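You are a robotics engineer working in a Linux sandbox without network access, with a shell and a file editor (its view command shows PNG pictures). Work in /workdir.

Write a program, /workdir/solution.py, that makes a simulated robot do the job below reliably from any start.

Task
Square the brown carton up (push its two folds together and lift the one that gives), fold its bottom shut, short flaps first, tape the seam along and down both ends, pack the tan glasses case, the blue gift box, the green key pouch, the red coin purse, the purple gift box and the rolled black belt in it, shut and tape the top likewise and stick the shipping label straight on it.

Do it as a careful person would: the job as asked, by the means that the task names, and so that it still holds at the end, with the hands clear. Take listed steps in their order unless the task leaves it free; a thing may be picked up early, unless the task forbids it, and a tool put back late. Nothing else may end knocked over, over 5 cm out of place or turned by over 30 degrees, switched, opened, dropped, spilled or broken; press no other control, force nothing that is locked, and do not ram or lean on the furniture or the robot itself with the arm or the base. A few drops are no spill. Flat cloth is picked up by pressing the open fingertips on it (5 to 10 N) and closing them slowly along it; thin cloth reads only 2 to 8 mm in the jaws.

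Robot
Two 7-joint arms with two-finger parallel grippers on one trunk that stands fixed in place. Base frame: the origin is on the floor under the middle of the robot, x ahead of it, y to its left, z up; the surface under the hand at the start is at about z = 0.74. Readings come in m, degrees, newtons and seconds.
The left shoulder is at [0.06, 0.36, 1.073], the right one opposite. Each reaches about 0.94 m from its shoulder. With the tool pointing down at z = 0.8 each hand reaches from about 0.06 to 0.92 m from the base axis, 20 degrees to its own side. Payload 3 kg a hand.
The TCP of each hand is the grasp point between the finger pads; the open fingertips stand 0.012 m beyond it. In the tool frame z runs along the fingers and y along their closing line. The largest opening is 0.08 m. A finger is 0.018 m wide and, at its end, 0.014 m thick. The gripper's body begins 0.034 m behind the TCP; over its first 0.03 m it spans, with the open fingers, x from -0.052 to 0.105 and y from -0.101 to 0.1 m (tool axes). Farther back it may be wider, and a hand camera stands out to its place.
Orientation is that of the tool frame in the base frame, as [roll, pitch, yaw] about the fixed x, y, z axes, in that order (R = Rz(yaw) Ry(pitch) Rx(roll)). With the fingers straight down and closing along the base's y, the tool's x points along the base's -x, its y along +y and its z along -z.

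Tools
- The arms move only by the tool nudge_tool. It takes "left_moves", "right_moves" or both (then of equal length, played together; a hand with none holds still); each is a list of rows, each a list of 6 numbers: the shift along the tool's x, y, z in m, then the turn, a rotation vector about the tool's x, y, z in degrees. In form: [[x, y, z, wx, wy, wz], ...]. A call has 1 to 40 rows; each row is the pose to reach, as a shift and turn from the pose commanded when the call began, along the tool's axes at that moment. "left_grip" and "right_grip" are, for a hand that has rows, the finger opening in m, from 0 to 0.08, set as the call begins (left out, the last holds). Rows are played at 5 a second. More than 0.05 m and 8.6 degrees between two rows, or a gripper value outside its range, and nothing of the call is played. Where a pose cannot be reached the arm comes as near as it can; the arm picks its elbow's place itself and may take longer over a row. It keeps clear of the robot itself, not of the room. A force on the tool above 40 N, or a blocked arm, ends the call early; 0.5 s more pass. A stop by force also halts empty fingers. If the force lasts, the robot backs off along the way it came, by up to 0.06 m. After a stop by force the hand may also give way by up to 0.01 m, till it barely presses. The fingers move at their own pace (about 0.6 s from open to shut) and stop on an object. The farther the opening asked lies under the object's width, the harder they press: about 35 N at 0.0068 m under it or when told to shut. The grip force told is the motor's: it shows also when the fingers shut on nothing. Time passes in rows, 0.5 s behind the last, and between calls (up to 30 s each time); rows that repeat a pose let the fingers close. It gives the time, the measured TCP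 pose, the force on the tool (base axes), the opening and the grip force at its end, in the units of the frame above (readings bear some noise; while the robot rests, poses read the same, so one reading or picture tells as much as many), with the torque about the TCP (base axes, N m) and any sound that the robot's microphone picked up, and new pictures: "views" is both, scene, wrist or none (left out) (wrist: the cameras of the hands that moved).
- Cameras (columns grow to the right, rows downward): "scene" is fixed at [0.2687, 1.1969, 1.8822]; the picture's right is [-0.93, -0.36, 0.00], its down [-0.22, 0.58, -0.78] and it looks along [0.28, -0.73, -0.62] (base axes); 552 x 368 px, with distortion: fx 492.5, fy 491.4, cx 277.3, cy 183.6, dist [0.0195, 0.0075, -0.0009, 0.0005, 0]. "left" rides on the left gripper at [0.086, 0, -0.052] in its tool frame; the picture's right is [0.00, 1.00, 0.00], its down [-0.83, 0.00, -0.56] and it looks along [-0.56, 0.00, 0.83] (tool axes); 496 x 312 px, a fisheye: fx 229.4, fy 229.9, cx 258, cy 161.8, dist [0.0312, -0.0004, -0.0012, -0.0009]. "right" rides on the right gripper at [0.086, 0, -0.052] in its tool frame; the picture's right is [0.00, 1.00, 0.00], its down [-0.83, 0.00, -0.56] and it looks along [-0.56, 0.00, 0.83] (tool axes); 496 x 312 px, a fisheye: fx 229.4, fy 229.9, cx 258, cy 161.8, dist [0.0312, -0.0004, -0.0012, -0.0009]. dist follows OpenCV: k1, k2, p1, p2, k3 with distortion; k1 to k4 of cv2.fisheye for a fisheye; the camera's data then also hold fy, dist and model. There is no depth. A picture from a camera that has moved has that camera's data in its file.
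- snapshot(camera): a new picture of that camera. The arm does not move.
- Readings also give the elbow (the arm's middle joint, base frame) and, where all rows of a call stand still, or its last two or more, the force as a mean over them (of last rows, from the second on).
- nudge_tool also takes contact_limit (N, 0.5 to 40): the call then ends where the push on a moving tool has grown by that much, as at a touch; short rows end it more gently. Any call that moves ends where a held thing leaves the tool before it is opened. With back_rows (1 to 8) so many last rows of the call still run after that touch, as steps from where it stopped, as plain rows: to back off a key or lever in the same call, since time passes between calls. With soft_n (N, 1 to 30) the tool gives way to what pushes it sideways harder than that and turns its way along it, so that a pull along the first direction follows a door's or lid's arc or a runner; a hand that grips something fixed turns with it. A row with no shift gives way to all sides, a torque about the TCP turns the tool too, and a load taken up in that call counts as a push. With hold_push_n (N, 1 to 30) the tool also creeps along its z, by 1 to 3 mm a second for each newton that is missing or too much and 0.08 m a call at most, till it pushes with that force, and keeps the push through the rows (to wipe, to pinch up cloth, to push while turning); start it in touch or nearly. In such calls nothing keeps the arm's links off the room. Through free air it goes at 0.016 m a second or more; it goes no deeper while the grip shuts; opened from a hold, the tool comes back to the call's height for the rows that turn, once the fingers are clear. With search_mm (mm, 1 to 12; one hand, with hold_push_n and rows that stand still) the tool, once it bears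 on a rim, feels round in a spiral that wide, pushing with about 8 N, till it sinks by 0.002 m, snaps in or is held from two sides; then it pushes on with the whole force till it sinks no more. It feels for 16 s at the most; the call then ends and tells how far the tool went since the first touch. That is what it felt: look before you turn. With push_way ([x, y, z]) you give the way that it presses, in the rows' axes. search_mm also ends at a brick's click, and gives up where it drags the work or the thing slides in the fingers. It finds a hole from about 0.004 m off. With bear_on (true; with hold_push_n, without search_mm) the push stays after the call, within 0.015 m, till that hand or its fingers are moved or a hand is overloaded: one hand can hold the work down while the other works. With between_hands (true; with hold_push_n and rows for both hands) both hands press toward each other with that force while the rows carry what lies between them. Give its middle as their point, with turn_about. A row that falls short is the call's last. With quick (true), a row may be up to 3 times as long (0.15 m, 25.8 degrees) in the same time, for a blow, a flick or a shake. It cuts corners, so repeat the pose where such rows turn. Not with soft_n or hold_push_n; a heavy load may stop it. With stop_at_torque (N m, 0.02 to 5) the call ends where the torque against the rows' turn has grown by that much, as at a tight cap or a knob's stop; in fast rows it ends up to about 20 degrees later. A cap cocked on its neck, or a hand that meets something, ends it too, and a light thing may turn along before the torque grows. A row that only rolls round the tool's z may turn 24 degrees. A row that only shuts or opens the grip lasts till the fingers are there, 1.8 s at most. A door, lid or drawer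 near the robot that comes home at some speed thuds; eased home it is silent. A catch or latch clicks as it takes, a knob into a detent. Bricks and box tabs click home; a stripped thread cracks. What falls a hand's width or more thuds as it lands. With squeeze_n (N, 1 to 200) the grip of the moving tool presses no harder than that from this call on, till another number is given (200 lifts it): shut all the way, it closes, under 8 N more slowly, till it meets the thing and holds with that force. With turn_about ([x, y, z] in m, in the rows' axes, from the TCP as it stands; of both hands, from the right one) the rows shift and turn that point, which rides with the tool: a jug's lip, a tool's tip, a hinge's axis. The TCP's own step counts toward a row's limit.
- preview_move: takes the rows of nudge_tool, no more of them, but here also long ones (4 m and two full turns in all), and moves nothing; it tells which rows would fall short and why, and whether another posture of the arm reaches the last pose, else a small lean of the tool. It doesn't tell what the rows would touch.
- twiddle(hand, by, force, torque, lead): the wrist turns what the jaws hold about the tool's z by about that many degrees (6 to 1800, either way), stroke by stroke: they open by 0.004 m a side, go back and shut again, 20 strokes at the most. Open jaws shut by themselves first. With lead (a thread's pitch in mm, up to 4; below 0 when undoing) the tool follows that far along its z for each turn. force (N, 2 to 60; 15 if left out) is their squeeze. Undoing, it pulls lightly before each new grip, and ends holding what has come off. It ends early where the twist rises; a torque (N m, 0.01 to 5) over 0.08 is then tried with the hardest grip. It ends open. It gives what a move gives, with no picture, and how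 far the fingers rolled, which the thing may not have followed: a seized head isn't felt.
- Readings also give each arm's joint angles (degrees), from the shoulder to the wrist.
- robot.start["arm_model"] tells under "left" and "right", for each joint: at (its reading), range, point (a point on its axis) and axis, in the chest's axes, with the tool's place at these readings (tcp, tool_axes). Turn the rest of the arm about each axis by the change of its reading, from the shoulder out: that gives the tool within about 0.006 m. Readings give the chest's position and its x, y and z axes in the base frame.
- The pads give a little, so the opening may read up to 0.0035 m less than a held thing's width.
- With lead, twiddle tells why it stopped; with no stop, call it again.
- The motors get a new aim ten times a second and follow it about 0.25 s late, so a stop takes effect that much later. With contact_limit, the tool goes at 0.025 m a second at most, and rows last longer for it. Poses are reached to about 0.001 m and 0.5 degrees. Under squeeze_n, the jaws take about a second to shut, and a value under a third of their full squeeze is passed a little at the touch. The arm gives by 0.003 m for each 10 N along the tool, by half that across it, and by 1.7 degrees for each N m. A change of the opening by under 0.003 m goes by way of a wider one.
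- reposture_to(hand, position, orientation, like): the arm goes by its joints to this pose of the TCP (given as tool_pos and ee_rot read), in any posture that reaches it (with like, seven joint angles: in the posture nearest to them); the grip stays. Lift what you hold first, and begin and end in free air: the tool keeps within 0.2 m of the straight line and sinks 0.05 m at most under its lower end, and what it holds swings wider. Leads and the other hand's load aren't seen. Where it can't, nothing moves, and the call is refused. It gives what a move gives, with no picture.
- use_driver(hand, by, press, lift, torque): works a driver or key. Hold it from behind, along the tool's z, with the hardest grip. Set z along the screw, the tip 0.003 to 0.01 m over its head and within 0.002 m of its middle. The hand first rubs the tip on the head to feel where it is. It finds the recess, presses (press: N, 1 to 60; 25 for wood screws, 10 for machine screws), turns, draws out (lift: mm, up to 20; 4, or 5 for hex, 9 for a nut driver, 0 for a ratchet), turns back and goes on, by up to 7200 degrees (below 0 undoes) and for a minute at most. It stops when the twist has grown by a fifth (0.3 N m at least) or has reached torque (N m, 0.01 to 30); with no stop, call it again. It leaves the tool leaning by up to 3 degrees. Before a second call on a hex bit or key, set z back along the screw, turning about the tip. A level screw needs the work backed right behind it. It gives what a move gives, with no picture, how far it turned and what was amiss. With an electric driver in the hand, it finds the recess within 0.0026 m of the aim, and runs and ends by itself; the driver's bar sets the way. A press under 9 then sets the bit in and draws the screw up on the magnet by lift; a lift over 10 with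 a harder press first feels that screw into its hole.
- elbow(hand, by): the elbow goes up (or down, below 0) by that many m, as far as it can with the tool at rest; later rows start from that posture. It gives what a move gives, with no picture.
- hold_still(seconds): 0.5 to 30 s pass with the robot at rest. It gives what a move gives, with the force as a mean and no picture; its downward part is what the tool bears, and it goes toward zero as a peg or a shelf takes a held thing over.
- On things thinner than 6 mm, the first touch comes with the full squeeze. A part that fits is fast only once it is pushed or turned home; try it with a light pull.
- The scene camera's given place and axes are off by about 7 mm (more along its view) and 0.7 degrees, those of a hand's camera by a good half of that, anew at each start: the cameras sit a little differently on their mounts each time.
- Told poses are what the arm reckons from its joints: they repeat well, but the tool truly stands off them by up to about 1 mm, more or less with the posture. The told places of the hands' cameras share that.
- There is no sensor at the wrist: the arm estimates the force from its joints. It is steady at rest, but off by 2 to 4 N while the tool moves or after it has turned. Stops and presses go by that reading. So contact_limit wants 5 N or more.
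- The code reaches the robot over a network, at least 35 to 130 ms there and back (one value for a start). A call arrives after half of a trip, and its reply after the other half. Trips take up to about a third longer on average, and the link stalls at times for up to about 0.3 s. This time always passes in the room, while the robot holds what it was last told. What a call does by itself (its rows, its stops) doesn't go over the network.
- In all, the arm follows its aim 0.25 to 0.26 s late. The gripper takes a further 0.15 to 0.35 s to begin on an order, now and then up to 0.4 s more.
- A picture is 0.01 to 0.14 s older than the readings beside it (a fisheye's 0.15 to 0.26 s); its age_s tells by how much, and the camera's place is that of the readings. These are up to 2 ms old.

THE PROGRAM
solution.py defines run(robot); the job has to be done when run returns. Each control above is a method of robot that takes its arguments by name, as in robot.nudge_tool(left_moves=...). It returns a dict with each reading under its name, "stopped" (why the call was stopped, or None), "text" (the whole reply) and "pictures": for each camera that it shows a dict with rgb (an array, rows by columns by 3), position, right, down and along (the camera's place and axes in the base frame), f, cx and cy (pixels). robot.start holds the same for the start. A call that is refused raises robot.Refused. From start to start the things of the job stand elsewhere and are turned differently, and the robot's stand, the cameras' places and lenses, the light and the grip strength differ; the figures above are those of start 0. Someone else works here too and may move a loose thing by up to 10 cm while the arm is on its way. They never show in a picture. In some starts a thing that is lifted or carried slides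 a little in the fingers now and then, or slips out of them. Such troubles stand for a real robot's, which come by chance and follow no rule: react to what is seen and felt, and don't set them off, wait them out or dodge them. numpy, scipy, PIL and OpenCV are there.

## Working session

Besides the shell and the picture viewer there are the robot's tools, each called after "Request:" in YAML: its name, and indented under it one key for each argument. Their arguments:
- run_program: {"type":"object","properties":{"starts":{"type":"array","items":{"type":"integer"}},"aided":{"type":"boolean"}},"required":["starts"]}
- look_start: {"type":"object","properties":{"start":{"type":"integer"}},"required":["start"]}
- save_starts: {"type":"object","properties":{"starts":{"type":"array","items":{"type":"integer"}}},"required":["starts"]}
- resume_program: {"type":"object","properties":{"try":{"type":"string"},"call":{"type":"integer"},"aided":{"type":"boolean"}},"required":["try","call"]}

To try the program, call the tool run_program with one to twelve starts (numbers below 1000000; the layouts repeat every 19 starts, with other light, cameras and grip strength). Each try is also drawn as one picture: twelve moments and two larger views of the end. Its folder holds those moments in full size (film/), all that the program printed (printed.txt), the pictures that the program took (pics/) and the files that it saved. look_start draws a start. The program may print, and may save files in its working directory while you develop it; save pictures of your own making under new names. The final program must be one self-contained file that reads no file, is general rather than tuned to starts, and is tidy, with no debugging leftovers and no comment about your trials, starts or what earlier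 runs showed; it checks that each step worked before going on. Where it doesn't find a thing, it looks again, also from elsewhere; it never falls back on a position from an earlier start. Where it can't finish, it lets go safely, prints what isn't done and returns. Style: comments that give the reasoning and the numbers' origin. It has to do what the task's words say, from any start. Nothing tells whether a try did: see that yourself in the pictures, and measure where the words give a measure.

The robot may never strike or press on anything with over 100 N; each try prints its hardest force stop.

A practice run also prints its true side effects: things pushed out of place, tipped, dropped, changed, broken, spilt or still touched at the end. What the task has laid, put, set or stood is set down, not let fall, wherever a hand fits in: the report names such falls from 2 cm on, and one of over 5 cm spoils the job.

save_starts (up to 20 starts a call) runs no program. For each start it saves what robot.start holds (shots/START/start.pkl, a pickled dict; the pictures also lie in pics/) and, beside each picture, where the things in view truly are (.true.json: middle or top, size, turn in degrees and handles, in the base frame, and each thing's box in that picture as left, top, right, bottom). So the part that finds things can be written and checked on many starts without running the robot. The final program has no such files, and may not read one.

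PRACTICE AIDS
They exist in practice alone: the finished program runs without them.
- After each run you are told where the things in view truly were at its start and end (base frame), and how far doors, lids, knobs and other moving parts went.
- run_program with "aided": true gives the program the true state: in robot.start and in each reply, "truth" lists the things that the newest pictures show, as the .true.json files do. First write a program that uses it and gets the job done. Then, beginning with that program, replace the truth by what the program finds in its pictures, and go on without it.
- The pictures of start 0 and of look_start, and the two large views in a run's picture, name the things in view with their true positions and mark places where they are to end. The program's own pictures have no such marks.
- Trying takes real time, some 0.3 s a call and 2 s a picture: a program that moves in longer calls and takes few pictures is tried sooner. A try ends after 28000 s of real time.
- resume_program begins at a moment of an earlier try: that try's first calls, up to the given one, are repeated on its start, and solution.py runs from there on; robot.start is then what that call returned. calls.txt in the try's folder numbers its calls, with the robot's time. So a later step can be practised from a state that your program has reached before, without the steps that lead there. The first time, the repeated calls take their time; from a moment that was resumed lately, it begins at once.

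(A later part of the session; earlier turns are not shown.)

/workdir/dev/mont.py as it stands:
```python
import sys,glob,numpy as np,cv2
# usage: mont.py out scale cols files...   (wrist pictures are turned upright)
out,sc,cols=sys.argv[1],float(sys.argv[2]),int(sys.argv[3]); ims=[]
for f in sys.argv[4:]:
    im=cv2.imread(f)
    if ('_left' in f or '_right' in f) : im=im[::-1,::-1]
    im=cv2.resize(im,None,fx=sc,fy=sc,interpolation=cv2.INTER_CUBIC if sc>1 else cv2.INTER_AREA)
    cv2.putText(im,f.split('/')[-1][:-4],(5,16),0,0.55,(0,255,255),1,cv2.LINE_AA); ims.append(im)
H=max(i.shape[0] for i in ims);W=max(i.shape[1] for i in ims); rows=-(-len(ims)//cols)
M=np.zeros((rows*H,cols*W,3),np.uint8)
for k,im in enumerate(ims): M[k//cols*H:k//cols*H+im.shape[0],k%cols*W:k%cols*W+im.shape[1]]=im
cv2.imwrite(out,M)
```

```bash
cd /workdir; cat src/f_plan.py
```

```text
# ---------------------------------------------------------------------------- planning

class Solid:
    """The room that a thing takes, as blocks (x0, x1, y0, y1, z0, z1, radius of the upright edges)."""

    def __init__(self, *blocks):
        blocks = np.array(blocks, float)
        self.centres = (blocks[:, 0:6:2] + blocks[:, 1:6:2]) / 2
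        self.halves = (blocks[:, 1:6:2] - blocks[:, 0:6:2]) / 2
        self.radii = blocks[:, 6]
        rims = []
        for centre, half, radius in zip(self.centres, self.halves, self.radii):
            ring = rounded(*2 * half[:2], radius + 1e-6)
            for a, b in zip(ring, np.roll(ring, 1, 0)):
                count = int(np.linalg.norm(b - a) / 0.012 + 0.9)
                rims += [centre + np.r_[a + (b - a) * i / count, 0] for i in range(count)]
        self.rim = np.array(rims)

    def distance(self, place, points):
        beyond = abs(apply(inverse(place), points)[:, None] - self.centres) - self.halves
        flat = beyond[..., :2] + self.radii[:, None]
        flat = np.linalg.norm(np.maximum(flat, 0), axis=2) + np.minimum(flat.max(2), 0) - self.radii
        both = np.stack([flat, beyond[..., 2]], 2)
        return (np.linalg.norm(np.maximum(both, 0), axis=2) + np.minimum(both.max(2), 0)).min()


def centred(half_x, half_y, z0, z1, radius=0.0):
    return -half_x, half_x, -half_y, half_y, z0, z1, radius


SOLIDS = {
    GUN: Solid((-0.122, 0.008, -0.011, 0.011, 0, 0.045, 0), (0.016, 0.126, -0.029, 0.081, 0, 0.058, 0.055),
               (0.098, 0.188, -0.047, 0.01, 0, 0.056, 0.012), (-0.022, 0.038, 0.03, 0.047, 0, 0.008, 0)),
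    LABEL: Solid((-0.034, 0.086, -0.06, 0.06, 0, FEEDER_HEIGHT, 0), (-0.06, 0, -0.04, 0.04, 0.04, 0.078, 0)),
    **{name: Solid(centred(item.length / 2, item.width / 2, 0, item.height, item.width / 2 * item.round))
       for name, item in ITEMS.items()}}
FLAT_SOLID = Solid(centred(FLAP_END, FOLD, 0, 0.014))
SQUARING_ROOM = Solid(centred(FLAP_END, FOLD, 0, 0.05), centred(0.04, FOLD + 0.03, 0, 0.05))
ELBOW_ROOM = Solid(centred(0.07, 0.07, 0, 0.05, 0.07))      # round an item that a hand is to get at
TURNING_RADIUS = np.hypot(END, FLANK)
TURNING_ROOM = Solid(centred(TURNING_RADIUS, TURNING_RADIUS, 0, 0.05, TURNING_RADIUS))
# What the gun and the hanging label add to the hand that carries them, as points in its frame.
GUN_LOAD = np.array([apply(inverse(GUN_GRIP), SOLIDS[GUN].rim * [1, 1, k]) for k in (0, 2)])
LABEL_LOAD = prism(rectangle(-LABEL_WIDTH / 2, LABEL_WIDTH / 2, -0.02, 0), 0, LABEL_LENGTH)

# The height of the walls' middle: on the open top flaps, and on the shut bottom.
ON_FLAPS, ON_BOTTOM = FLAP_END, LONG_CREASE + 0.001
FLOOR = 2 * BOARD
SPREAD = -33                # flaps that were bent out by 70 degrees rest here


def standing(middle, short=None, long=None):
    """The shape and the solid of the standing carton, for these angles of its upper flaps."""
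    top = middle + LONG_CREASE
    blocks = [centred(END, FLANK, 0, top + (BOARD if long is None else FLAP))]
    if SPREAD in np.ravel(long):
        blocks.append(centred(LENGTH / 2, FLANK + 0.05, top + 0.03, top + 0.075))
    if short == SPREAD:
        blocks.append(centred(END + 0.05, WIDTH / 2, top + 0.03, top + 0.075))
    return box_shape(middle, short, long), Solid(*blocks)


def lying(angle):
    """The same for the opened carton on its side."""
    return tube_shape(angle), Solid(centred(FLAP_END, END + 0.015 + WIDTH * cos(angle) / 2, 0, 2 * FLANK * sin(angle)))


def tent_card(points):
    """(solid, pose) of a card that leans back by about 20 degrees and covers these points of the map."""
    place = max((level(*points[:, :2].mean(0), yaw) for yaw in range(-24, 25, 2)),
                key=lambda frame: apply(inverse(frame), points)[:, 0].min())
    x, y, _ = apply(inverse(place), points).T
    tiers = [(x.min() + z / 3, x.min() + 0.15, y.min(), y.max(), z, z + 0.06, 0) for z in sweep(0, 0.24, 0.06)]
    return Solid(*tiers), place


def clearance(points, obstacles):
    """The least distance of the points from the (solid, pose) pairs."""
    return min([solid.distance(place, points) for solid, place in obstacles], default=1.0)


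def gap(solid, place, obstacles):
    """The least distance of a solid from the obstacles; below 0 where one is in the other."""
    return min([min(other.distance(there, apply(place, solid.rim)), solid.distance(place, apply(there, other.rim)))
                for other, there in obstacles], default=1.0)


def swept(poses, points):
    return np.vstack([apply(tool, points) for tool in poses])


def things(places, names):
    return [(SOLIDS[name], places[name]) for name in names if name in places]


def station_at(y):
    """Where the carton is taped. Only near this line can the right arm both reach the far wall with
    the gun upright and fold up enough for the near one; it follows from the arm's joint ranges."""
    left = max(y, 0)
    return level(0.645 - 0.15 * left, y, -12 + 35 * left)


def across(station):
    """The carton bottom up with its seam along y, so that each hand has a short flap."""
    return level(0.645, station[1, 3], -90)


def packing_place(station):
    """The same for the top; on the left it is brought near enough for the right hand to reach into it."""
    y = min(station[1, 3], 0.1)
    return level(0.645 - 0.45 * max(y, 0), y, -90)


def plan_station(places):
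    """The station nearest the middle with room to turn the carton over and to reach gun and label."""
    fixed, carton, options = things(places, (GUN, LABEL)), standing(ON_FLAPS)[1], []
    fetching = swept([places[GUN] @ GUN_GRIP,
                      places[LABEL] @ shift(-0.02, 0, FEEDER_HEIGHT) @ pinching_tab(0)[0]], hand_points(0.06))
    for y in np.arange(-0.08, 0.165, 0.01):
        station = station_at(y)
        clamps = [station @ shift(z=ON_BOTTOM) @ clamping(hand, FLANK + room, 0.01, 0, 30)
                  for hand in HANDS for room in (0, 0.02)]
        room = min(gap(TURNING_ROOM, station, fixed), clearance(swept(clamps, hand_points(0.07)), fixed),
                   carton.distance(station, fetching),
                   *(gap(carton, between(place(station), station, share), fixed)
                     for place in (across, packing_place) for share in (0, 0.3, 0.6)))
        crowd = sum(gap(TURNING_ROOM, station, [item]) < 0.015 for item in things(places, ITEMS))
        options.append((abs(y) + 0.05 * crowd + 20 * max(0, 0.02 - room), y))
    return station_at(min(options)[1])


def plan_drag(places):
    """A way for the flat carton to a place near the table's edge with room for the fingers at both folds.

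    The gun and the feeder must not be touched; items cost extra, as they have to be moved first.
    """
    start, fixed, loose = places[CARTON], things(places, (GUN, LABEL)), things(places, ITEMS)
    hands = np.vstack([swept([pushing_left_fold(2, -0.01)], hand_points(0.04)),
                       swept([lifting_right_fold(2, -0.01)], hand_points(0.08)),
                       swept([shift(z=FLANK) @ clamping(hand, END + 0.025, 0.05, -55) for hand in HANDS],
                             hand_points(0.035))])
    goals = []
    for y, yaw in product(start[1, 3] + np.arange(-0.08, 0.085, 0.01), range(-15, 16, 5)):
        goal = level(0.615, y, yaw)
        room = min(gap(SQUARING_ROOM, goal, fixed), clearance(apply(goal, hands), fixed))
        crowd = sum(gap(SQUARING_ROOM, goal, [item]) < 0.01 for item in loose)
        goals.append((0.3 * abs(y - start[1, 3]) + 0.002 * abs(yaw) + 0.05 * crowd + 20 * max(0, 0.015 - room), goal))
    goal = min(goals, key=lambda option: option[0])[1]
    ways = []
    for dx, dy, share in product((0, 0.03), np.arange(-0.03, 0.035, 0.01), (0, 0.5, 1)):
        via = pose(between(start, goal, 0.5)[:3, 3] + [dx, dy, 0], between(start, goal, share)[:3, :3])
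        way = subdivide([start, via, goal], 0.015, 4)
        squeeze = max(0.006 - gap(FLAT_SOLID, place, fixed) for place in way)
        crowd = sum(gap(*item, [(FLAT_SOLID, place) for place in way]) < 0.003 for item in loose)
        ways.append((dx + abs(dy) + 0.02 * abs(share - 0.5) + 0.05 * crowd + 30 * max(0, squeeze), way))
    return min(ways, key=lambda option: option[0])[1]


APPROACH = shift(z=-0.07)       # from here the hand camera looks straight at what is to be gripped
UP = shift(z=0.07)
JAW_ROOM = 0.018                # the fingers open this much wider than the thing


def can_work(hand, tool, opening, obstacles):
    """Whether the hand can come to this pose, with 6 mm to spare all round."""
    flange = tool[:3, 3] - WRIST_TO_TCP * tool[:3, 2] - SHOULDER[hand]
    along = flange @ tool[:3, 2]
    if np.hypot(along, np.sqrt(flange @ flange - along ** 2) - 0.088) > 0.713:     # upper arm and forearm
        return False
    in_and_out = [tool @ APPROACH, tool @ shift(z=-0.03), tool, shift(z=0.03) @ tool, UP @ tool]
    points = swept(in_and_out, hand_points(opening))
    if points[:, 2].min() < TABLE + 0.002 or clearance(points, obstacles) < 0.006:
        return False
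    postures = from_park(hand, [tool @ APPROACH, tool])
    return bool(postures) and clearance(arm_points(hand, postures[-1]), obstacles) > ARM_RADIUS


def hands_for(place):
    """The hands that may reach a place, the nearer first."""
    return sorted((hand for hand in HANDS if SIDE[hand] * place[1, 3] > -0.2),
                  key=lambda hand: -SIDE[hand] * place[1, 3])


def turns_for(place, spacing):
    """The ways the hand can be turned on a thing, those with the camera toward the robot first."""
    return sorted(range(0, 360, spacing), key=lambda turn: -(place @ level(0, 0, turn, 0))[0, 0])


class Hold(NamedTuple):
    """A hand on an item: the tool in the item's frame, the fingers' opening before they take hold,
    and the width that they then shut on (0 where they only press on its top)."""
    hand: str
    tool: np.ndarray
    opening: float
    width: float = 0.0

    def works(self, place, obstacles):
        return can_work(self.hand, place @ self.tool, self.opening, obstacles)


def packing_hold(name, place, obstacles):
    """A grasp with which the item can go straight into the carton, or None."""
    item = ITEMS[name]
    if clearance(swept([shift(z=z) @ place for z in (0.05, 0.13)], SOLIDS[name].rim), obstacles) < 0.003:
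        return None     # an end of it lies under the label's tab or under a spread flap
    holds = (Hold(hand, grasping(item, turn), item.width + JAW_ROOM, item.width)
             for hand, turn in product(hands_for(place), turns_for(place, 15 if item.round else 180)))
    return next((hold for hold in holds if hold.works(place, obstacles)), None)


def carrying_holds(name, place):
    """Grasps that only have to move the item, the most upright first."""
    item = ITEMS[name]
    spacing = 30 if item.round else 90 if item.length < 0.072 else 180
    for lean, hand, turn in product((0, 10, -10, 20, -20, 30, 38), hands_for(place), turns_for(place, spacing)):
        width = item.length if turn % 180 else item.width
        yield Hold(hand, grasping(item, turn, lean, 0), min(0.08, width + JAW_ROOM), width)


def sliding_holds(name, place):
    """Fingertips on the item's top: on its middle, or nearer if that is out of reach.

    The hand always leans, for under flat fingertips an item may wedge; leaning, it also reaches farther.
    """
    tips = prism(rectangle(-FINGER_HALF_WIDTH, FINGER_HALF_WIDTH, -0.016, 0.016), TIP, TIP)[0]
    top = apply(place, ITEMS[name].height * Z)
    for nearer, lean, hand in product(np.arange(0, 0.045, 0.006), (15, 25, 33, 40, 46, 52), hands_for(place)):
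        way = (SHOULDER[hand] - top) * (1, 1, 0)
        spot = top + nearer * way / np.linalg.norm(way)
        if SOLIDS[name].distance(place, [spot - 0.01 * Z]) > -0.005:
            continue
        for toward, turn in product(range(0, 360, 20), turns_for(np.eye(4), 15)):
            rotation = rot(Z, toward) @ rot(Y, lean) @ rot(Z, turn) @ DOWN
            heights = tips @ rotation[2]
            lowest = tips[heights < heights.min() + 0.001].mean(0)
            yield Hold(hand, inverse(place) @ at(spot, rotation, lowest), 0.004)


def plan_shift(name, place, obstacles, reserved, bare, rather_carried):
    """(hold, goal) that brings an item to where it can be packed from, or at least picked up; or None.

    The first of the reserved rooms is that of the open carton. Sliding is tried before carrying,
    as the fingers then need no room beside the item, unless it is among those rather carried.
    """
    solid = SOLIDS[name]

    def on_table(spot):
        return bare[cells(apply(spot, solid.rim))].all()

    def ready(spot, margin):
        spot = flattened(spot)
        rim = apply(spot, solid.rim)
        return (on_table(spot) and clearance(rim, obstacles) > margin and clearance(rim, reserved) > 0.02
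                and all(packing_hold(name, shift(*error) @ spot, obstacles + reserved[:1])
                        for error in ((0.008, 0.006), (0.008, -0.006))))

    least = min(gap(solid, place, obstacles) - 0.001, 0.008)
    slides = []
    for heading in range(0, 360, 15):
        for distance in np.arange(0.01, 0.2, 0.01):
            spot = shift(distance * cos(heading), distance * sin(heading)) @ place
            if not on_table(spot) or gap(solid, spot, obstacles) < least:
                break
            slides.append(spot)
    spots = [level(x, y, yaw) for x, y, yaw in
             product(np.arange(0.58, 0.85, 0.02), place[1, 3] + np.arange(-0.4, 0.41, 0.02), range(0, 360, 30))]
    for options in (slides, spots):
        options.sort(key=lambda spot: offset(spot, place, 0.0005))
    # The first few holds are the most upright; in a tight spot a wide choice is needed, as one must fit all the way.
    presses, grasps = (list(islice((hold for hold in holds(name, place) if hold.works(place, obstacles)), count))
                       for holds, count in ((sliding_holds, 200), (carrying_holds, 4)))

    def graspable(spot):
        return any(hold.works(spot, obstacles) and hold.works(shift(0.01) @ spot, obstacles)
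                   for hold in carrying_holds(name, spot))

    for holds, goals, good in (([] if name in rather_carried else presses[:4], slides, lambda spot: ready(spot, 0.03)),
                               (grasps, spots, lambda spot: ready(spot, 0.035)),
                               (presses[::5], slides, lambda spot: ready(spot, 0.008)),
                               ([] if grasps else presses, slides, graspable)):
        for goal in filter(good, goals if holds else []):
            for hold in holds:
                passed = [goal] if hold.width else subdivide([place, goal], 0.025, 90)[::-1]
                if all(hold.works(spot, obstacles) for spot in passed):
                    return hold, goal
    return None


def plan_toppling(name, place, obstacles):
    """(hold, goal) that draws the top of an upright item sideways, toward more room, until it tips over; or None."""
    def room(way):
        landing = apply(place, [(0, way * ITEMS[name].height, 0.01)])
        return min(clearance(landing, obstacles), landing[0, 0] - 0.55, 0.04) - 0.01 * landing[0, 0]

    goal = place @ shift(y=max((1, -1), key=room) * (ITEMS[name].width + 0.01))
    return next(((hold, goal) for hold in sliding_holds(name, place)
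                 if hold.works(place, obstacles) and hold.works(goal, obstacles)), None)


def plan_next_shift(name, places, around, reserved, bare, rather_carried):
    """(item, hold, goal) of the next move toward freeing this item: its own, or else a neighbour's.

    around(*names) gives all obstacles but those named.
    """
    plan = plan_shift(name, places[name], around(name), reserved, bare, rather_carried)
    if plan:
        return name, *plan
    neighbours = [other for other in ITEMS if other in places and other != name]
    for other in sorted(neighbours, key=lambda other: apart(places[other], places[name])[0])[:2]:
        wish = plan_shift(name, places[name], around(name, other), reserved, bare, rather_carried)
        if wish:
            lane = [(ELBOW_ROOM, between(places[name], wish[1], share)) for share in (0, 0.5, 1)]
            plan = plan_shift(other, places[other], around(other), reserved + lane, bare, rather_carried)
            if plan:
                return other, *plan
    return None
```

```bash
cd /workdir; ls runs/076_start317/film; python3 dev/mont.py v/m.png 1 3 $(for s in 317 318 320 321 322 327; do ls runs/076_start$s/film/*.png | tail -1; done); for s in 317 318 320 321 322 327; do echo == $s; grep -E 'GUN|DROP' runs/076_start$s/log.txt | cut -c1-160| uniq; done
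```

```text
00_0s.png
01_42s.png
02_60s.png
03_88s.png
04_108s.png
05_186s.png
06_237s.png
07_300s.png
08_358s.png
09_452s.png
10_545s.png
11_644s.png
== 317
GUN {'centre': [0.718, -0.228, 0.769], 'size': [0.307, 0.125, 0.058], 'yaw': -10.0, 'tilt': 0}
DROP side pitch 89
DROP 0.55 pitch 7
GUN {'centre': [0.644, -0.256, 0.769], 'size': [0.307, 0.125, 0.058], 'yaw': -30.0, 'tilt': 0}
DROP 0.8 pitch 71
GUN {'centre': [0.863, -0.059, 0.789], 'size': [0.307, 0.125, 0.058], 'yaw': -76.0, 'tilt': 90}
== 318
GUN {'centre': [0.73, -0.196, 0.769], 'size': [0.307, 0.125, 0.058], 'yaw': 5.0, 'tilt': 0}
DROP 1.0 pitch 64
GUN {'centre': [0.911, -0.231, 0.78], 'size': [0.307, 0.125, 0.058], 'yaw': -149.0, 'tilt': 165}
== 320
GUN {'centre': [0.777, -0.269, 0.769], 'size': [0.307, 0.125, 0.058], 'yaw': 7.0, 'tilt': 0}
DROP 0.45 pitch -2
GUN {'centre': [0.807, -0.189, 0.786], 'size': [0.307, 0.125, 0.058], 'yaw': -5.0, 'tilt': 90}
== 321
GUN {'centre': [0.797, -0.169, 0.769], 'size': [0.307, 0.125, 0.058], 'yaw': -4.0, 'tilt': 0}
DROP 0.95 pitch 57
GUN {'centre': [0.803, -0.169, 0.769], 'size': [0.307, 0.125, 0.058], 'yaw': -4.0, 'tilt': 0}
== 322
GUN {'centre': [0.752, -0.3, 0.769], 'size': [0.307, 0.125, 0.058], 'yaw': 0.0, 'tilt': 0}
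DROP 0.5 pitch 2
GUN {'centre': [0.718, -0.288, 0.769], 'size': [0.307, 0.125, 0.058], 'yaw': -32.0, 'tilt': 0}
DROP 0.7 pitch 43
GUN {'centre': [0.724, -0.292, 0.769], 'size': [0.307, 0.125, 0.058], 'yaw': -32.0, 'tilt': 0}
== 327
GUN {'centre': [0.755, -0.088, 0.769], 'size': [0.307, 0.125, 0.058], 'yaw': -8.0, 'tilt': 0}
DROP side pitch 89
DROP 0.88 pitch 47
GUN {'centre': [0.764, -0.089, 0.769], 'size': [0.307, 0.125, 0.058], 'yaw': -7.0, 'tilt': 0}
```

View /workdir/v/m.png

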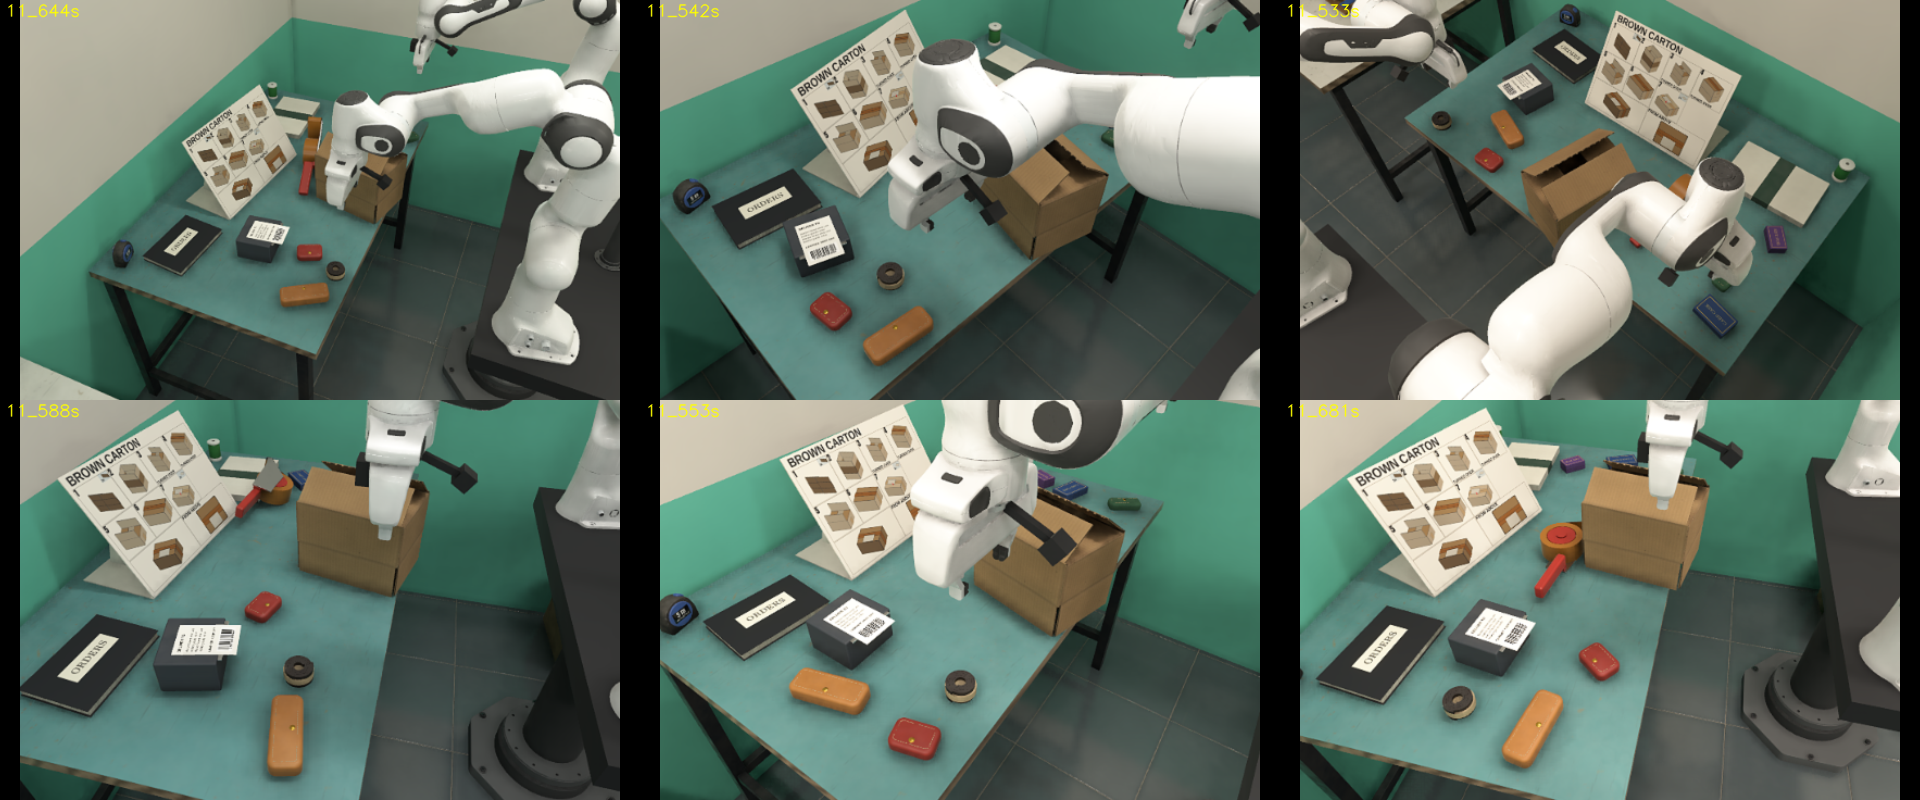

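```bash
cd /workdir; cat dev/dry.py; cat dev/off.py; cat dev/ed.py; cat src/z_debug.py; cat src/mk.py
```

```text
# kinematic dry run of the whole job: dry.py "range(19)"; numbers >= 19 are random mixtures of layouts
exec(open('/workdir/dev/off.py').read())
from scipy.spatial.distance import cdist
cv2.setNumThreads(1)
def y0(P): return (P[CARTON][1,3]+P[GUN][1,3]+.317+P[LABEL][1,3]-.35)/3
def layout(s):
    P=truth(s)
    if s<19: return P
    r=np.random.default_rng(s); Y0=r.uniform(-.08,.19)
    while 1:
        Q={}
        for n in [CARTON,GUN,LABEL,*ATTITUDES]:
            for k in range(60):
                O=truth(r.integers(19)); T=shift(r.normal()*.008,Y0-y0(O)+r.normal()*.012)@O[n]@level(0,0,r.uniform(-90,90) if n in ITEMS else r.normal()*3,0)
                if min(np.hypot(*(T[:3,3]-SHOULDER[h])[:2]) for h in HANDS)<.886 and gap(SOLIDS.get(n,FLAT_SOLID),T,[(SOLIDS.get(m,FLAT_SOLID),p) for m,p in Q.items()])>(.02 if n in ITEMS else .002): Q[n]=T; break
        if len(Q)==9: return Q
def ik(hand,q,goal):
    for _ in range(25):
        tool,places,axes=forward(hand,q)
        miss=np.r_[goal[:3,3]-tool[:3,3],.3*turn_vector(goal[:3,:3]@tool[:3,:3].T)]
        if abs(miss).max()<3e-4: break
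        J=np.vstack([np.cross(axes,tool[:3,3]-places).T,.3*axes.T])
        q=np.clip(q+np.degrees(J.T@np.linalg.solve(J@J.T+1e-4*np.eye(6),miss)),*JOINT_LIMITS.T)
    return q,abs(miss).max()
class FA(Arms):
    def __init__(s,job):
        s.job=job; s.aim={'left':pose((.56,.173,1.038),DOWN),'right':pose((.613,-.325,1.01),DOWN)}; s.q={'left':np.array([15.7,-.3,4.9,124,0,56.3,20.6]),'right':np.array([5,5,-1.4,121.9,.2,53.2,3.6])}
        s.w=dict(left=.08,right=.08); s.trail=[]; s.sounds=''; s.robot=type('R',(),dict(Refused=KeyError))
    def tool(s,h): return s.aim[h].copy()
    def joints(s,h): return s.q[h]
    def force(s,h): return np.zeros(3)
    def opening(s,h): return s.w[h]
    sounds=property(lambda s:"rip snap",lambda s,v:0)
    def wait(s,x): pass
    def straighten(s,h):
        if abs(s.q[h]-PARK_JOINTS).max()>12: s.q[h]=ik(h,PARK_JOINTS,PARK[h])[0]
    def grip(s,h,o,squeeze=200):
        j=s.job
        if o==0: f=sys._getframe(1); o=f.f_locals['hold'].width if 'hold' in f.f_locals else .022 if 'gun' in f.f_code.co_name else .003
        s.w[h]=o; return o
    def play(s,rows,opt):
        j=s.job
        for h in rows[0]: s.w[h]=opt.get(h+'_grip',s.w[h])
        for row in rows:
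            for h,T in row.items():
                if np.dot(apart(T,s.aim[h]),(1,.002))<1e-4: continue
                s.q[h],m=ik(h,s.q[h],T); s.aim[h]=T
                if m>1e-3: j.note(h[0]+' SHORT',-m*1000,0)
                mg=np.minimum(s.q[h]-JOINT_LIMITS[:,0],JOINT_LIMITS[:,1]-s.q[h]); j.note('%s j%d'%(h[0],mg.argmin()+1),mg.min(),5)
                pts=apply(T,hand_points(s.w[h])); ap=arm_points(h,s.q[h])
                if j.load and j.load.hand==h and T[2,3]>j.load.taken_at[2,3]+.005: pts=np.vstack([pts,apply(T,np.vstack(j.load.corners))])
                j.note(h[0]+' arm-table',(ap[:,2].min()-TABLE-ARM_RADIUS)*1000,5)
                j.note(h[0]+' leaflet',1000*min(clearance(pts,j.leaflet),clearance(ap,j.leaflet)-ARM_RADIUS),5)
                if CARTON in j.places and j.i not in(3,8) and not (12<=j.i<=17 and apart(T,j.places[CARTON])[0]<.13): j.note(h[0]+' arm-carton',1000*(j.carton_solid.distance(j.places[CARTON],ap)-ARM_RADIUS),3)
                for n,p in j.places.items():
                    if n==CARTON or n==j.focus or j.load and n==j.load.name or apart(p,T)[0]>.5: continue
                    j.note(h[0]+' '+n.split()[0],1000*min(SOLIDS[n].distance(p,pts),SOLIDS[n].distance(p,ap)-ARM_RADIUS+.004),3)
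            A,B=(np.vstack([arm_points(h,s.q[h]),apply(s.aim[h],[(0,0,-.13)])]) for h in HANDS); j.note('arms',cdist(A,B).min()*1000-116,5 if j.i!=6 else -7)
        return False
class Dry(Job):
    def __init__(s,P):
        global Arms
        A=Arms; Arms=lambda r: FA(s); super().__init__(None); Arms=A
        s.P=P; s.notes={}; s.focus=None; s.sq=0; s.shifts=0
    def note(s,k,v,lim):
        if v<lim:
            f=sys._getframe(1)
            while 'h_job' not in f.f_code.co_filename: f=f.f_back
            k+='@%s%d'%(f.f_code.co_name,f.f_lineno)
            s.notes[s.i,k]=min(v,s.notes.get((s.i,k),lim))
    def look(s,*h): return [type('V',(),dict(share=lambda *a:0,tones_along=lambda s,f,a,b,c=[0]:np.array([(c.append(0),len(c)%3==2)[1],0,0])))()]*len(h)
    def survey(s,names):
        for v in s.overview(): break
        s.places.update(s.P)
    def map_table(s,v):
        import pickle; B=pickle.load(open('/workdir/dev/bare.pkl','rb')); k=s.k if s.k in B else sorted(B)[s.k%len(B)]
        for d,p in B[k][1]:
            c=Solid.__new__(Solid); c.__dict__=d; p=shift(0,y0(s.P)-y0(truth(k)))@p
            while gap(c,p,s.obstacles()[len(s.leaflet):])<.01 and s.k!=k: p=shift(.005)@p
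            s.leaflet.append((c,p))
        if s.k==k: s.bare=B[k][0]; return
        y=y0(s.P); s.bare=((MAP_X>.55)&(MAP_X<1.0))[:,None]&((MAP_Y>min(y-.58,min(s.P[n][1,3] for n in s.P)-.06))&(MAP_Y<y+.66))
    def locate(s,n,v):
        if n!=getattr(s,'victim',0): return 0
        s.victim=None
        for _ in range(99):
            a,d=s.rng.uniform(0,360),s.rng.uniform(.03,.1); T=shift(d*cos(a),d*sin(a))@s.places[n]@level(0,0,s.rng.normal()*10,0)
            r=min(np.hypot(*(T[:3,3]-SHOULDER[h])[:2]) for h in HANDS)
            if gap(SOLIDS[n],T,s.obstacles(n))>.01 and s.bare[cells(apply(T,SOLIDS[n].rim))].all() and r<.91:
                s.places[n]=T; s.notes[s.i,'moved %s'%n.split()[0]]=r*1000; return d
        return 0
    def approach(s,n,h): s.focus=n; return super().approach(n,h)
    def visit(s,n,*a,**k): super().visit(n,*a,**k); s.focus=n
    def shift_item(s,*a): s.shifts+=1; return super().shift_item(*a)
    def press(s,h,poses,way,f,*a,**k): i=len(poses)//2-1; s.arms.move({h:poses[i]}); return i
    def squeeze(s): s.sq+=8; return s.sq
    def handle_distance(s,v): return 0
    def gun_has_slid(s,v): return False
    def find_leaflet(s,v): pass
    def check_label(s): pass
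    def check_tape(s,*a): pass
    def spot_inside(s,*a): return 0
def sim(k):
    global print
    print=lambda *a: None; t0=time.process_time()
    j=Dry(layout(k)); o=''; j.k=k; j.rng=np.random.default_rng(k); j.victim=j.rng.choice(list(ATTITUDES)) if k>=100 else None
    for j.i,(t,f) in enumerate(j.steps()):
        try: f()
        except Trouble as e: o='TROUBLE %d %s'%(j.i,e); break
    return '%d st%.2f t%.0f sh%d '%(k,j.station[1,3],time.process_time()-t0,j.shifts)+', '.join('%d:%s %.0f'%(*a,v) for a,v in j.notes.items())+' '+o
if __name__=='__main__':
    from multiprocessing import Pool
    for r in Pool(2).imap(sim,eval(sys.argv[1])): print(r,flush=True)
# offline helpers: loads src modules
import sys,glob,re,json,time; sys.path.insert(0,'/workdir/dev')
for f in sorted(glob.glob('/workdir/src/[a-y]_*.py')): exec(compile(open(f).read(),f,'exec'))
from lay import things as things_
def loadpic(f):
    p=json.load(open(f[:-4]+'.json')); p={k:(np.array(v) if isinstance(v,list) else v) for k,v in p.items()}
    p['rgb']=cv2.imread(f)[...,::-1].copy(); return p
_C=pose([0.086,0,-0.052],np.array([[0,1,0],[-.8268,0,-.5625],[-.5625,0,.8268]]).T)
def loadview(f,mounts,opening=0.08):
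    p=loadpic(f); told=pose(p['position'],np.column_stack([p[a] for a in('right','down','along')]))
    return View(p,'left' if 'left' in f else 'right',told@inverse(_C),opening,mounts)
def truth(s):
    d=things_(s%19); o={}
    extra={8:([0.798,-0.173],5),16:([0.777,-0.269],7)}
    if s%19 in extra: d['red tape gun']=dict(centre=extra[s%19][0],yaw=extra[s%19][1])
    L=lambda n,a=0: level(*d[n]['centre'][:2],d[n]['yaw']+a)
    for n in ATTITUDES: o[n]=L(n)
    o[GUN]=L('red tape gun')@shift(-.034,-.017); o[LABEL]=L('shipping label',90); o[CARTON]=L('brown carton',90)@shift(0,-.085)
    return o
def yaw_(T): return np.degrees(np.arctan2(T[1,0],T[0,0]))
def draw(view,items,sc=2):
    im=cv2.resize(np.uint8(view.picture['rgb'][...,::-1]*(0.5+0.5*view.open[...,None])),None,fx=sc,fy=sc,interpolation=cv2.INTER_CUBIC)
    for sh,pl in items:
        for q in view.outline(sh,pl)[1]: cv2.circle(im,tuple(np.int32((q+.5)*sc)),1,(0,0,255),-1)
        for q in view.edges(sh,pl,2)[1]: cv2.circle(im,tuple(np.int32((q+.5)*sc)),1,(0,255,255),-1)
    return im[::-1,::-1]
def tile(ims,cols):
    ims=list(ims)
    while len(ims)%cols: ims.append(ims[0]*0)
    return np.vstack([np.hstack(ims[i:i+cols]) for i in range(0,len(ims),cols)])
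_COL=dict(table=(140,140,60),wall=(60,160,60),card=(90,140,190),beige=(170,200,220),tan=(30,110,220),tape=(0,200,255),red=(0,0,255),blue=(255,80,0),green=(0,255,0),purple=(200,0,160),dark=(30,30,30),grey=(150,150,150),white=(255,255,255))
def classes(view,sc=1):
    return cv2.resize(np.uint8([_COL[n] for n in COLOUR_NAMES])[view.colour],None,fx=sc,fy=sc,interpolation=cv2.INTER_NEAREST)[::-1,::-1]
def state(f):
    import pickle; return pickle.load(open(f,'rb'))[2]
def loadloc(f):
    import pickle; d=pickle.load(open(f,'rb'))
    d['views']=[View(dict(p,rgb=cv2.imdecode(p['rgb'],1)),h,t,o,d['mounts']) for p,h,t,o in d['views']]; return d
def rect_(view,frame,us,vs,f):
    U,V=np.meshgrid(us,vs); P=np.stack(np.broadcast_arrays(*f(U,V)),-1); return sample(np.uint8(view.picture['rgb'][...,::-1]),view.project(apply(frame,P)))

def sub(f,*pairs):
    import glob
    p=glob.glob('/workdir/src/'+f+'*')[0]; s=open(p).read()
    for a,b in zip(pairs[::2],pairs[1::2]):
        assert s.count(a)>=1,(f,a); s=s.replace(a,b)
    open(p,'w').write(s)
def cut(f,a,b,new):
    import glob
    p=glob.glob('/workdir/src/'+f+'*')[0]; s=open(p).read()
    i=s.index(a); j=s.index(b,i+1) if b else len(s)
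    open(p,'w').write(s[:i]+new+s[j:])


# ======== debug harness
import pickle, base64, traceback, time as _time
def log(*a):
    with open('log.txt','a') as f: f.write(' '.join(map(str,a))+'\n')
print=log
def _p(T): return '%.0f %.0f %.0f'%tuple(T[:3,3]*1000)
class Spy:
    def __init__(s,r): s.r=r; s.start=r.start; s.Refused=r.Refused; s.n=N0; s.truth={}; s.fresh={}; s.ang={}
    def __getattr__(s,name):
        def call(**k):
            s.n+=1
            try: r=getattr(s.r,name)(**k)
            except Exception as e: log(' c%d'%s.n,name,'REFUSED',e); raise
            if name=='snapshot':
                s.fresh={t['name']:t for t in r.get('truth') or []}; s.truth.update(s.fresh); o=['%s=%.0f'%(''.join(w[0] for w in n.split()[2:]),t['now']) for n,t in s.fresh.items() if 'now' in t and abs(t['now']-s.ang.get(n,0))>.7]
                s.ang.update({n:t['now'] for n,t in s.fresh.items() if 'now' in t and abs(t['now']-s.ang.get(n,0))>.7})
                if o: log(' c%d snap'%s.n,*o)
                return r
            if name=='preview_move': return r
            o=' c%d t%.0f'%(s.n,r['clock'])
            if name!='nudge_tool': o+=' '+name
            for h in HANDS:
                if h+'_moves' in k or name=='hold_still' or k.get('hand')==h: o+=' |%s %s F%s w%.0f'%(h[0].upper(),' '.join('%.0f'%(x*1000) for x in r[h+'_tool_pos']),','.join('%d'%round(x) for x in r[h+'_wrist_force']),r[h+'_grip_width']*1000)
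            if 'right_moves' in k and abs(r['right_grip_width']-.023)<.002 and r['right_grasp_force']>10: o+=' T%s'%','.join('%.1f'%x for x in r['right_torque'])+' w%.1f'%(r['right_grip_width']*1000)
            log(o,r.get('heard') or '',*(['STOP',r['stopped'][:260]] if r['stopped'] else []),*['SHORT '+l[:220] for l in r['text'].split('\n') if 'out of reach' in l])
            return r
        return call
def _true(job,name):
    d=job.arms.robot.truth; n={GUN:'red tape gun',CARTON:'brown carton'}.get(name,name)
    if name==CARTON and job.carton_solid.halves[0,0]<0.13:
        t=d.get('brown carton inside'); return t and level(*t['top'][:2],t['yaw'])
    n=n.split(' on ')[0]
    if n not in d: return None
    L=level(*d[n]['centre'][:2],d[n]['yaw'])
    if name==GUN: return L@shift(-.034,-.017)
    if name==LABEL: return L@level(0,0,90,0)
    if name==CARTON: return L@level(0,0,90,0)@shift(0,-.085 if job.carton_solid.halves[0,2]<.01 else 0)
    return L
def _err(job,name):
    T=_true(job,name); P=job.places[name]
    return '%s (%.0f %.0f %.1f)'%(name.split()[0],*P[:2,3]*1000,yaw_of(P))+('' if T is None else ' err(%.0f %.0f %.0f)'%(*(P-T)[:2,3]*1000,wrap(yaw_of(P)-yaw_of(T),180)*(name!=BELT)))
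_fit,_search,_sup=fit,search,[]
def fit(*a,**k):
    r=_fit(*a,**k); _sup.append('f'+','.join('%.2f'%x for x in r[1])); return r
def search(*a,**k):
    r=_search(*a,**k); _sup.append('s%.2f'%r[0][0]); return r
class Dbg(Job):
    def look(s,*h):
        s.arms.robot.truth={} if not getattr(s,'_sv',0) else s.arms.robot.truth
        V=super().look(*h)
        for v in V: v.src=(dict(v.picture,rgb=cv2.imencode('.png',np.uint8(v.picture['rgb']))[1]),v.hand,s.arms.tool(v.hand),s.arms.opening(v.hand))
        s.__dict__.get('_V',[]).extend(v.src for v in V)
        return V
    def locate(s,name,views,*a,**k):
        pickle.dump(dict(name=name,views=[v.src for v in views],mounts=s.mounts,prior=s.places[name],true=_true(s,name),carton=(s.carton_solid.halves[0],s.middle,s.short,s.long),places=s.places,truth=s.arms.robot.truth),open('loc_%d.pkl'%s.arms.robot.n,'wb'))
        _sup.clear(); r=super().locate(name,views,*a,**k); log('LOC',_err(s,name),'off',r and round(r*1000),*_sup); return r
    def survey(s,names,*a,**k):
        _sup.clear(); s._sv=1
        try: r=super().survey(names,*a,**k)
        except Trouble: log('SURVEY',*_sup); raise
        finally: s._sv=0
        pickle.dump(dict(names=names,views=[v.src for v in r],mounts=s.mounts,true={n:_true(s,n) for n in names}),open('sur_%d.pkl'%s.arms.robot.n,'wb'))
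        log('SURVEY',len(r),*[n[:4]+_err(s,n).split('err')[-1] for n in names]); return r
    def gun_has_slid(s,v):
        r=super().gun_has_slid(v); log('slid %.0f'%(1000*apart(s.load.taken_at,s.gun_home)[0])); return r
    def handle_distance(s,v):
        r=super().handle_distance(v); p=s.__dict__.pop('_hd',None)
        if s.arms.aim['right'][2,2]<-.9: s._hd=r
        else: log('droop',round(np.degrees((p-r)/.082)-1,1))
        return r
    def spot_inside(s,*a):
        r=super().spot_inside(*a); log('INSIDE',r and round(r*1000)); return r
    def look_for_fallen(s,n):
        _sup.clear(); s._sv=1; s.arms.robot.truth={}; s._V=[]
        try: r=super().look_for_fallen(n)
        finally:
            s._sv=0; pickle.dump(dict(names=[n],views=s.__dict__.pop('_V'),mounts=s.mounts,places=s.places,truth=s.arms.robot.truth,bare=s.bare),open('fall_%d.pkl'%s.arms.robot.n,'wb'))
        P=s.places[r]; t=s.arms.robot.truth.get(n)
        log('FALLEN',r,_p(P@shift(z=ITEMS[r].height/2)),'yaw %.0f tilt %.0f'%(yaw_of(P),np.degrees(np.arccos(min(1,P[2,2])))),max(x for x in _sup if x[0]=='f'),t and (t['centre'],t['yaw'],t['tilt'])); return r
    def tape_contrasts(s):
        r=super().tape_contrasts(); log('TAPE',*['%.2f'%v for v in r.values()]); return r
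    def check_label(s):
        try: super().check_label()
        finally: log('label',_sup[-1])
    def shift_item(s,name,hold,goal):
        log('SHIFT',name,hold.hand,'carry' if hold.width else 'slide',_p(goal)); return super().shift_item(name,hold,goal)
    def steps(s):
        def wrapped(i,text,f):
            def g():
                st={k:v for k,v in s.__dict__.items() if k not in('arms','carton_shape','carton_solid')}; st['aim']=s.arms.aim; st['load']=s.load and tuple(s.load)
                st['cs']=s.carton_shape.__dict__; st['cl']=s.carton_solid.__dict__; st['leaflet']=[(c.__dict__,p) for c,p in s.leaflet]
                pickle.dump((i,s.arms.robot.n,st),open('state_%d.pkl'%s.arms.robot.n,'wb')); log('STEP',i,text,'@%d'%s.arms.robot.n)
                try: f()
                except Trouble as e:
                    log('TROUBLE',e)
                    if HALT and not isinstance(e,Slipped): raise KeyError('halt')
                    raise
                if i==LAST<25:
                    st={k:v for k,v in s.__dict__.items() if k not in('arms','carton_shape','carton_solid')}; st['aim']=s.arms.aim; st['load']=s.load and tuple(s.load)
                    st['cs']=s.carton_shape.__dict__; st['cl']=s.carton_solid.__dict__; st['leaflet']=[(c.__dict__,p) for c,p in s.leaflet]
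                    pickle.dump((i+1,s.arms.robot.n,st),open('state_%d.pkl'%s.arms.robot.n,'wb')); raise KeyError('halt')
            return g
        return [(t,wrapped(i,t,f)) for i,(t,f) in enumerate(super().steps())][FIRST:LAST+1]
def peek(job,cam='scene'): job.arms.robot.snapshot(camera=cam)
def run(robot):
    job=Dbg(Spy(robot))
    if STATE:
        import zlib
        st=pickle.loads(zlib.decompress(base64.b64decode(STATE)))[2]; job.arms.aim=st.pop('aim')
        job.carton_shape=Shape.__new__(Shape); job.carton_shape.__dict__=st.pop('cs'); job.carton_solid=Solid.__new__(Solid); job.carton_solid.__dict__=st.pop('cl')
        for k,(d,p) in enumerate(st.setdefault('leaflet',[])): c=Solid.__new__(Solid); c.__dict__=d; st['leaflet'][k]=(c,p)
        job.__dict__.update(st); job.load=job.load and Load(*job.load); h=job.carton_solid.halves[0]
        job.carton_shape,job.carton_solid=standing(job.middle,job.short,job.long) if h[0]<.13 else (FLAT_SHAPE,FLAT_SOLID) if h[2]<.01 else lying(88)
    try:
        if 'experiment' in globals(): experiment(job)
        elif hasattr(job,'do'): job.do()
        else:
            for t,f in job.steps(): f()
    except Trouble: pass
    except KeyError as e:
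        if 'halt' not in str(e): log('EXC',traceback.format_exc()[-700:])
    except Exception: log('EXC',traceback.format_exc()[-700:])
    log('END @%d'%job.arms.robot.n)
#!/usr/bin/env python3
# mk.py final | mk.py LAST [state.pkl] [experiment.py]
import sys,glob,base64,pickle,zlib
src=''.join(open(f).read() for f in sorted(glob.glob('/workdir/src/[a-y]_*.py')))
if sys.argv[1]!='final':
    st=[a for a in sys.argv if a.endswith('.pkl')]; first=n0=0; S=''
    if st: b=open(st[0],'rb').read(); first,n0,_=pickle.loads(b); S=base64.b64encode(zlib.compress(b)).decode()
    src+='\nHALT=%d'%('halt' in sys.argv)+'\nFIRST,LAST,N0,STATE=%d,%s,%d,%r\n'%(first,sys.argv[1],n0,S)+open('/workdir/src/z_debug.py').read()
    for a in sys.argv[2:]:
        if a.endswith('.py'): src+=open(a).read()
compile(src,'s','exec'); open('/workdir/solution.py','w').write(src); G={'__name__':'x'}; exec(src,G)
import dis,builtins
def lint(c):
    for i in dis.get_instructions(c):
        if i.opname=='LOAD_GLOBAL' and i.argval not in G and not hasattr(builtins,i.argval) and i.argval!='experiment': print('UNDEFINED',i.argval,c.co_name)
    for k in c.co_consts:
        if hasattr(k,'co_code'): lint(k)
lint(compile(src,'s','exec'))
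```

```bash
cd /workdir; cat src/a_geometry.py; ls runs/075_start314/*.pkl | head -80 | tr '\n' ' '
```

```text
"""Erect a flat carton, tape its bottom, pack six things, tape its top and label it.

Lengths are in m, angles in degrees, forces in N; a pose is a 4 x 4 matrix in the base frame.
Every place comes from the hand cameras: models of known size are fitted to the outlines in
the pictures, and each thing is looked at again just before it is touched.
"""
from contextlib import suppress
from functools import partial
from itertools import islice, product
from typing import NamedTuple

import cv2
import numpy as np
from scipy.ndimage import binary_fill_holes
from scipy.optimize import least_squares
from scipy.spatial import ConvexHull
from scipy.spatial.transform import Rotation

# ---------------------------------------------------------------------------- geometry

X, Y, Z = np.eye(3)
DOWN = np.diag([-1.0, 1.0, -1.0])       # fingers down, closing along y, camera toward the robot
HANDS = ("left", "right")
SIDE = {"left": 1, "right": -1}
OTHER = {"left": "right", "right": "left"}
TABLE = 0.74
TIP = 0.012                             # the fingertips stand this far beyond the TCP
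FINGER_HALF_WIDTH = 0.009
FINGER_THICKNESS = 0.014


class Trouble(Exception):
    """A step did not work; the text says what was seen or felt."""


def rot(axis, degrees):
    return cv2.Rodrigues(axis * np.radians(degrees))[0]


def pose(position=(0, 0, 0), rotation=np.eye(3)):
    result = np.eye(4)
    result[:3, :3], result[:3, 3] = rotation, position
    return result


def shift(x=0.0, y=0.0, z=0.0):
    return pose((x, y, z))


def level(x, y, yaw, z=TABLE):
    """The pose of something that stands level."""
    c, s = np.cos(np.radians(yaw)), np.sin(np.radians(yaw))
    return np.array([[c, -s, 0, x], [s, c, 0, y], [0, 0, 1, z], [0, 0, 0, 1]])


def at(place, rotation, point=(0, 0, TIP)):
    """The tool pose that brings a point of the tool to a place."""
    return pose(np.asarray(place, float) - rotation @ np.asarray(point, float), rotation)


def apply(frame, points):
    return np.asarray(points, float) @ frame[:3, :3].T + frame[:3, 3]


def inverse(frame):
    return pose(-frame[:3, :3].T @ frame[:3, 3], frame[:3, :3].T)


def turn_vector(rotation):
    return cv2.Rodrigues(np.ascontiguousarray(rotation))[0].ravel()


def nudged(frame, change):
    """A frame after a shift along its own axes and a turn about them (a rotation vector in radians)."""
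    return frame @ pose(change[:3], cv2.Rodrigues(change[3:])[0])


def yaw_of(place):
    return np.degrees(np.arctan2(place[1, 0], place[0, 0]))


def flattened(place):
    """The same place and heading, but level on the table."""
    return level(*place[:2, 3], yaw_of(place))


def between(a, b, share):
    turn = cv2.Rodrigues(turn_vector(a[:3, :3].T @ b[:3, :3]) * share)[0]
    return pose(a[:3, 3] * (1 - share) + b[:3, 3] * share, a[:3, :3] @ turn)


def apart(a, b):
    """Distance and angle between two poses."""
    return (np.linalg.norm(a[:3, 3] - b[:3, 3]),
            np.degrees(np.linalg.norm(turn_vector(a[:3, :3].T @ b[:3, :3]))))


def offset(a, b, per_degree=0.002):
    """How far apart two poses are as one length: a degree moves the carton's ends by 2 mm, an item's by 1."""
    return np.dot(apart(a, b), (1, per_degree))


def steps_needed(a, b, step, turn):
    distance, angle = apart(a, b)
    return max(1, int(np.ceil(max(distance / step, angle / turn) - 1e-6)))


def wrap(degrees, period=360):
    return (degrees + period / 2) % period - period / 2


def sweep(start, end, step):
    """Evenly spaced values from start to end, both included, at most step apart."""
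    return np.linspace(start, end, int(np.ceil(abs(end - start) / step)) + 1)


def sin(degrees):
    return np.sin(np.radians(degrees))


def cos(degrees):
    return np.cos(np.radians(degrees))


runs/075_start314/loc_101.pkl runs/075_start314/loc_12.pkl runs/075_start314/loc_151.pkl runs/075_start314/loc_160.pkl runs/075_start314/loc_171.pkl runs/075_start314/loc_178.pkl runs/075_start314/loc_188.pkl runs/075_start314/loc_19.pkl runs/075_start314/loc_195.pkl runs/075_start314/loc_201.pkl runs/075_start314/loc_215.pkl runs/075_start314/loc_221.pkl runs/075_start314/loc_23.pkl runs/075_start314/loc_234.pkl runs/075_start314/loc_237.pkl runs/075_start314/loc_243.pkl runs/075_start314/loc_256.pkl runs/075_start314/loc_262.pkl runs/075_start314/loc_272.pkl runs/075_start314/loc_282.pkl runs/075_start314/loc_285.pkl runs/075_start314/loc_291.pkl runs/075_start314/loc_301.pkl runs/075_start314/loc_307.pkl runs/075_start314/loc_316.pkl runs/075_start314/loc_327.pkl runs/075_start314/loc_337.pkl runs/075_start314/loc_34.pkl runs/075_start314/loc_345.pkl runs/075_start314/loc_351.pkl runs/075_start314/loc_37.pkl runs/075_start314/loc_400.pkl runs/075_start314/loc_410.pkl runs/075_start314/loc_413.pkl runs/075_start314/loc_424.pkl runs/075_start314/loc_453.pkl runs/075_start314/loc_58.pkl runs/075_start314/loc_61.pkl runs/075_start314/loc_69.pkl runs/075_start314/loc_77.pkl runs/075_start314/loc_88.pkl runs/075_start314/loc_96.pkl runs/075_start314/state_0.pkl runs/075_start314/state_157.pkl runs/075_start314/state_167.pkl runs/075_start314/state_175.pkl runs/075_start314/state_185.pkl runs/075_start314/state_192.pkl runs/075_start314/state_211.pkl runs/075_start314/state_231.pkl runs/075_start314/state_253.pkl runs/075_start314/state_268.pkl runs/075_start314/state_297.pkl runs/075_start314/state_313.pkl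 runs/075_start314/state_324.pkl runs/075_start314/state_334.pkl runs/075_start314/state_34.pkl runs/075_start314/state_342.pkl runs/075_start314/state_407.pkl runs/075_start314/state_421.pkl runs/075_start314/state_435.pkl runs/075_start314/state_455.pkl runs/075_start314/state_58.pkl runs/075_start314/state_66.pkl runs/075_start314/state_74.pkl runs/075_start314/state_85.pkl runs/075_start314/state_9.pkl runs/075_start314/state_93.pkl runs/075_start314/sur_9.pkl 
```

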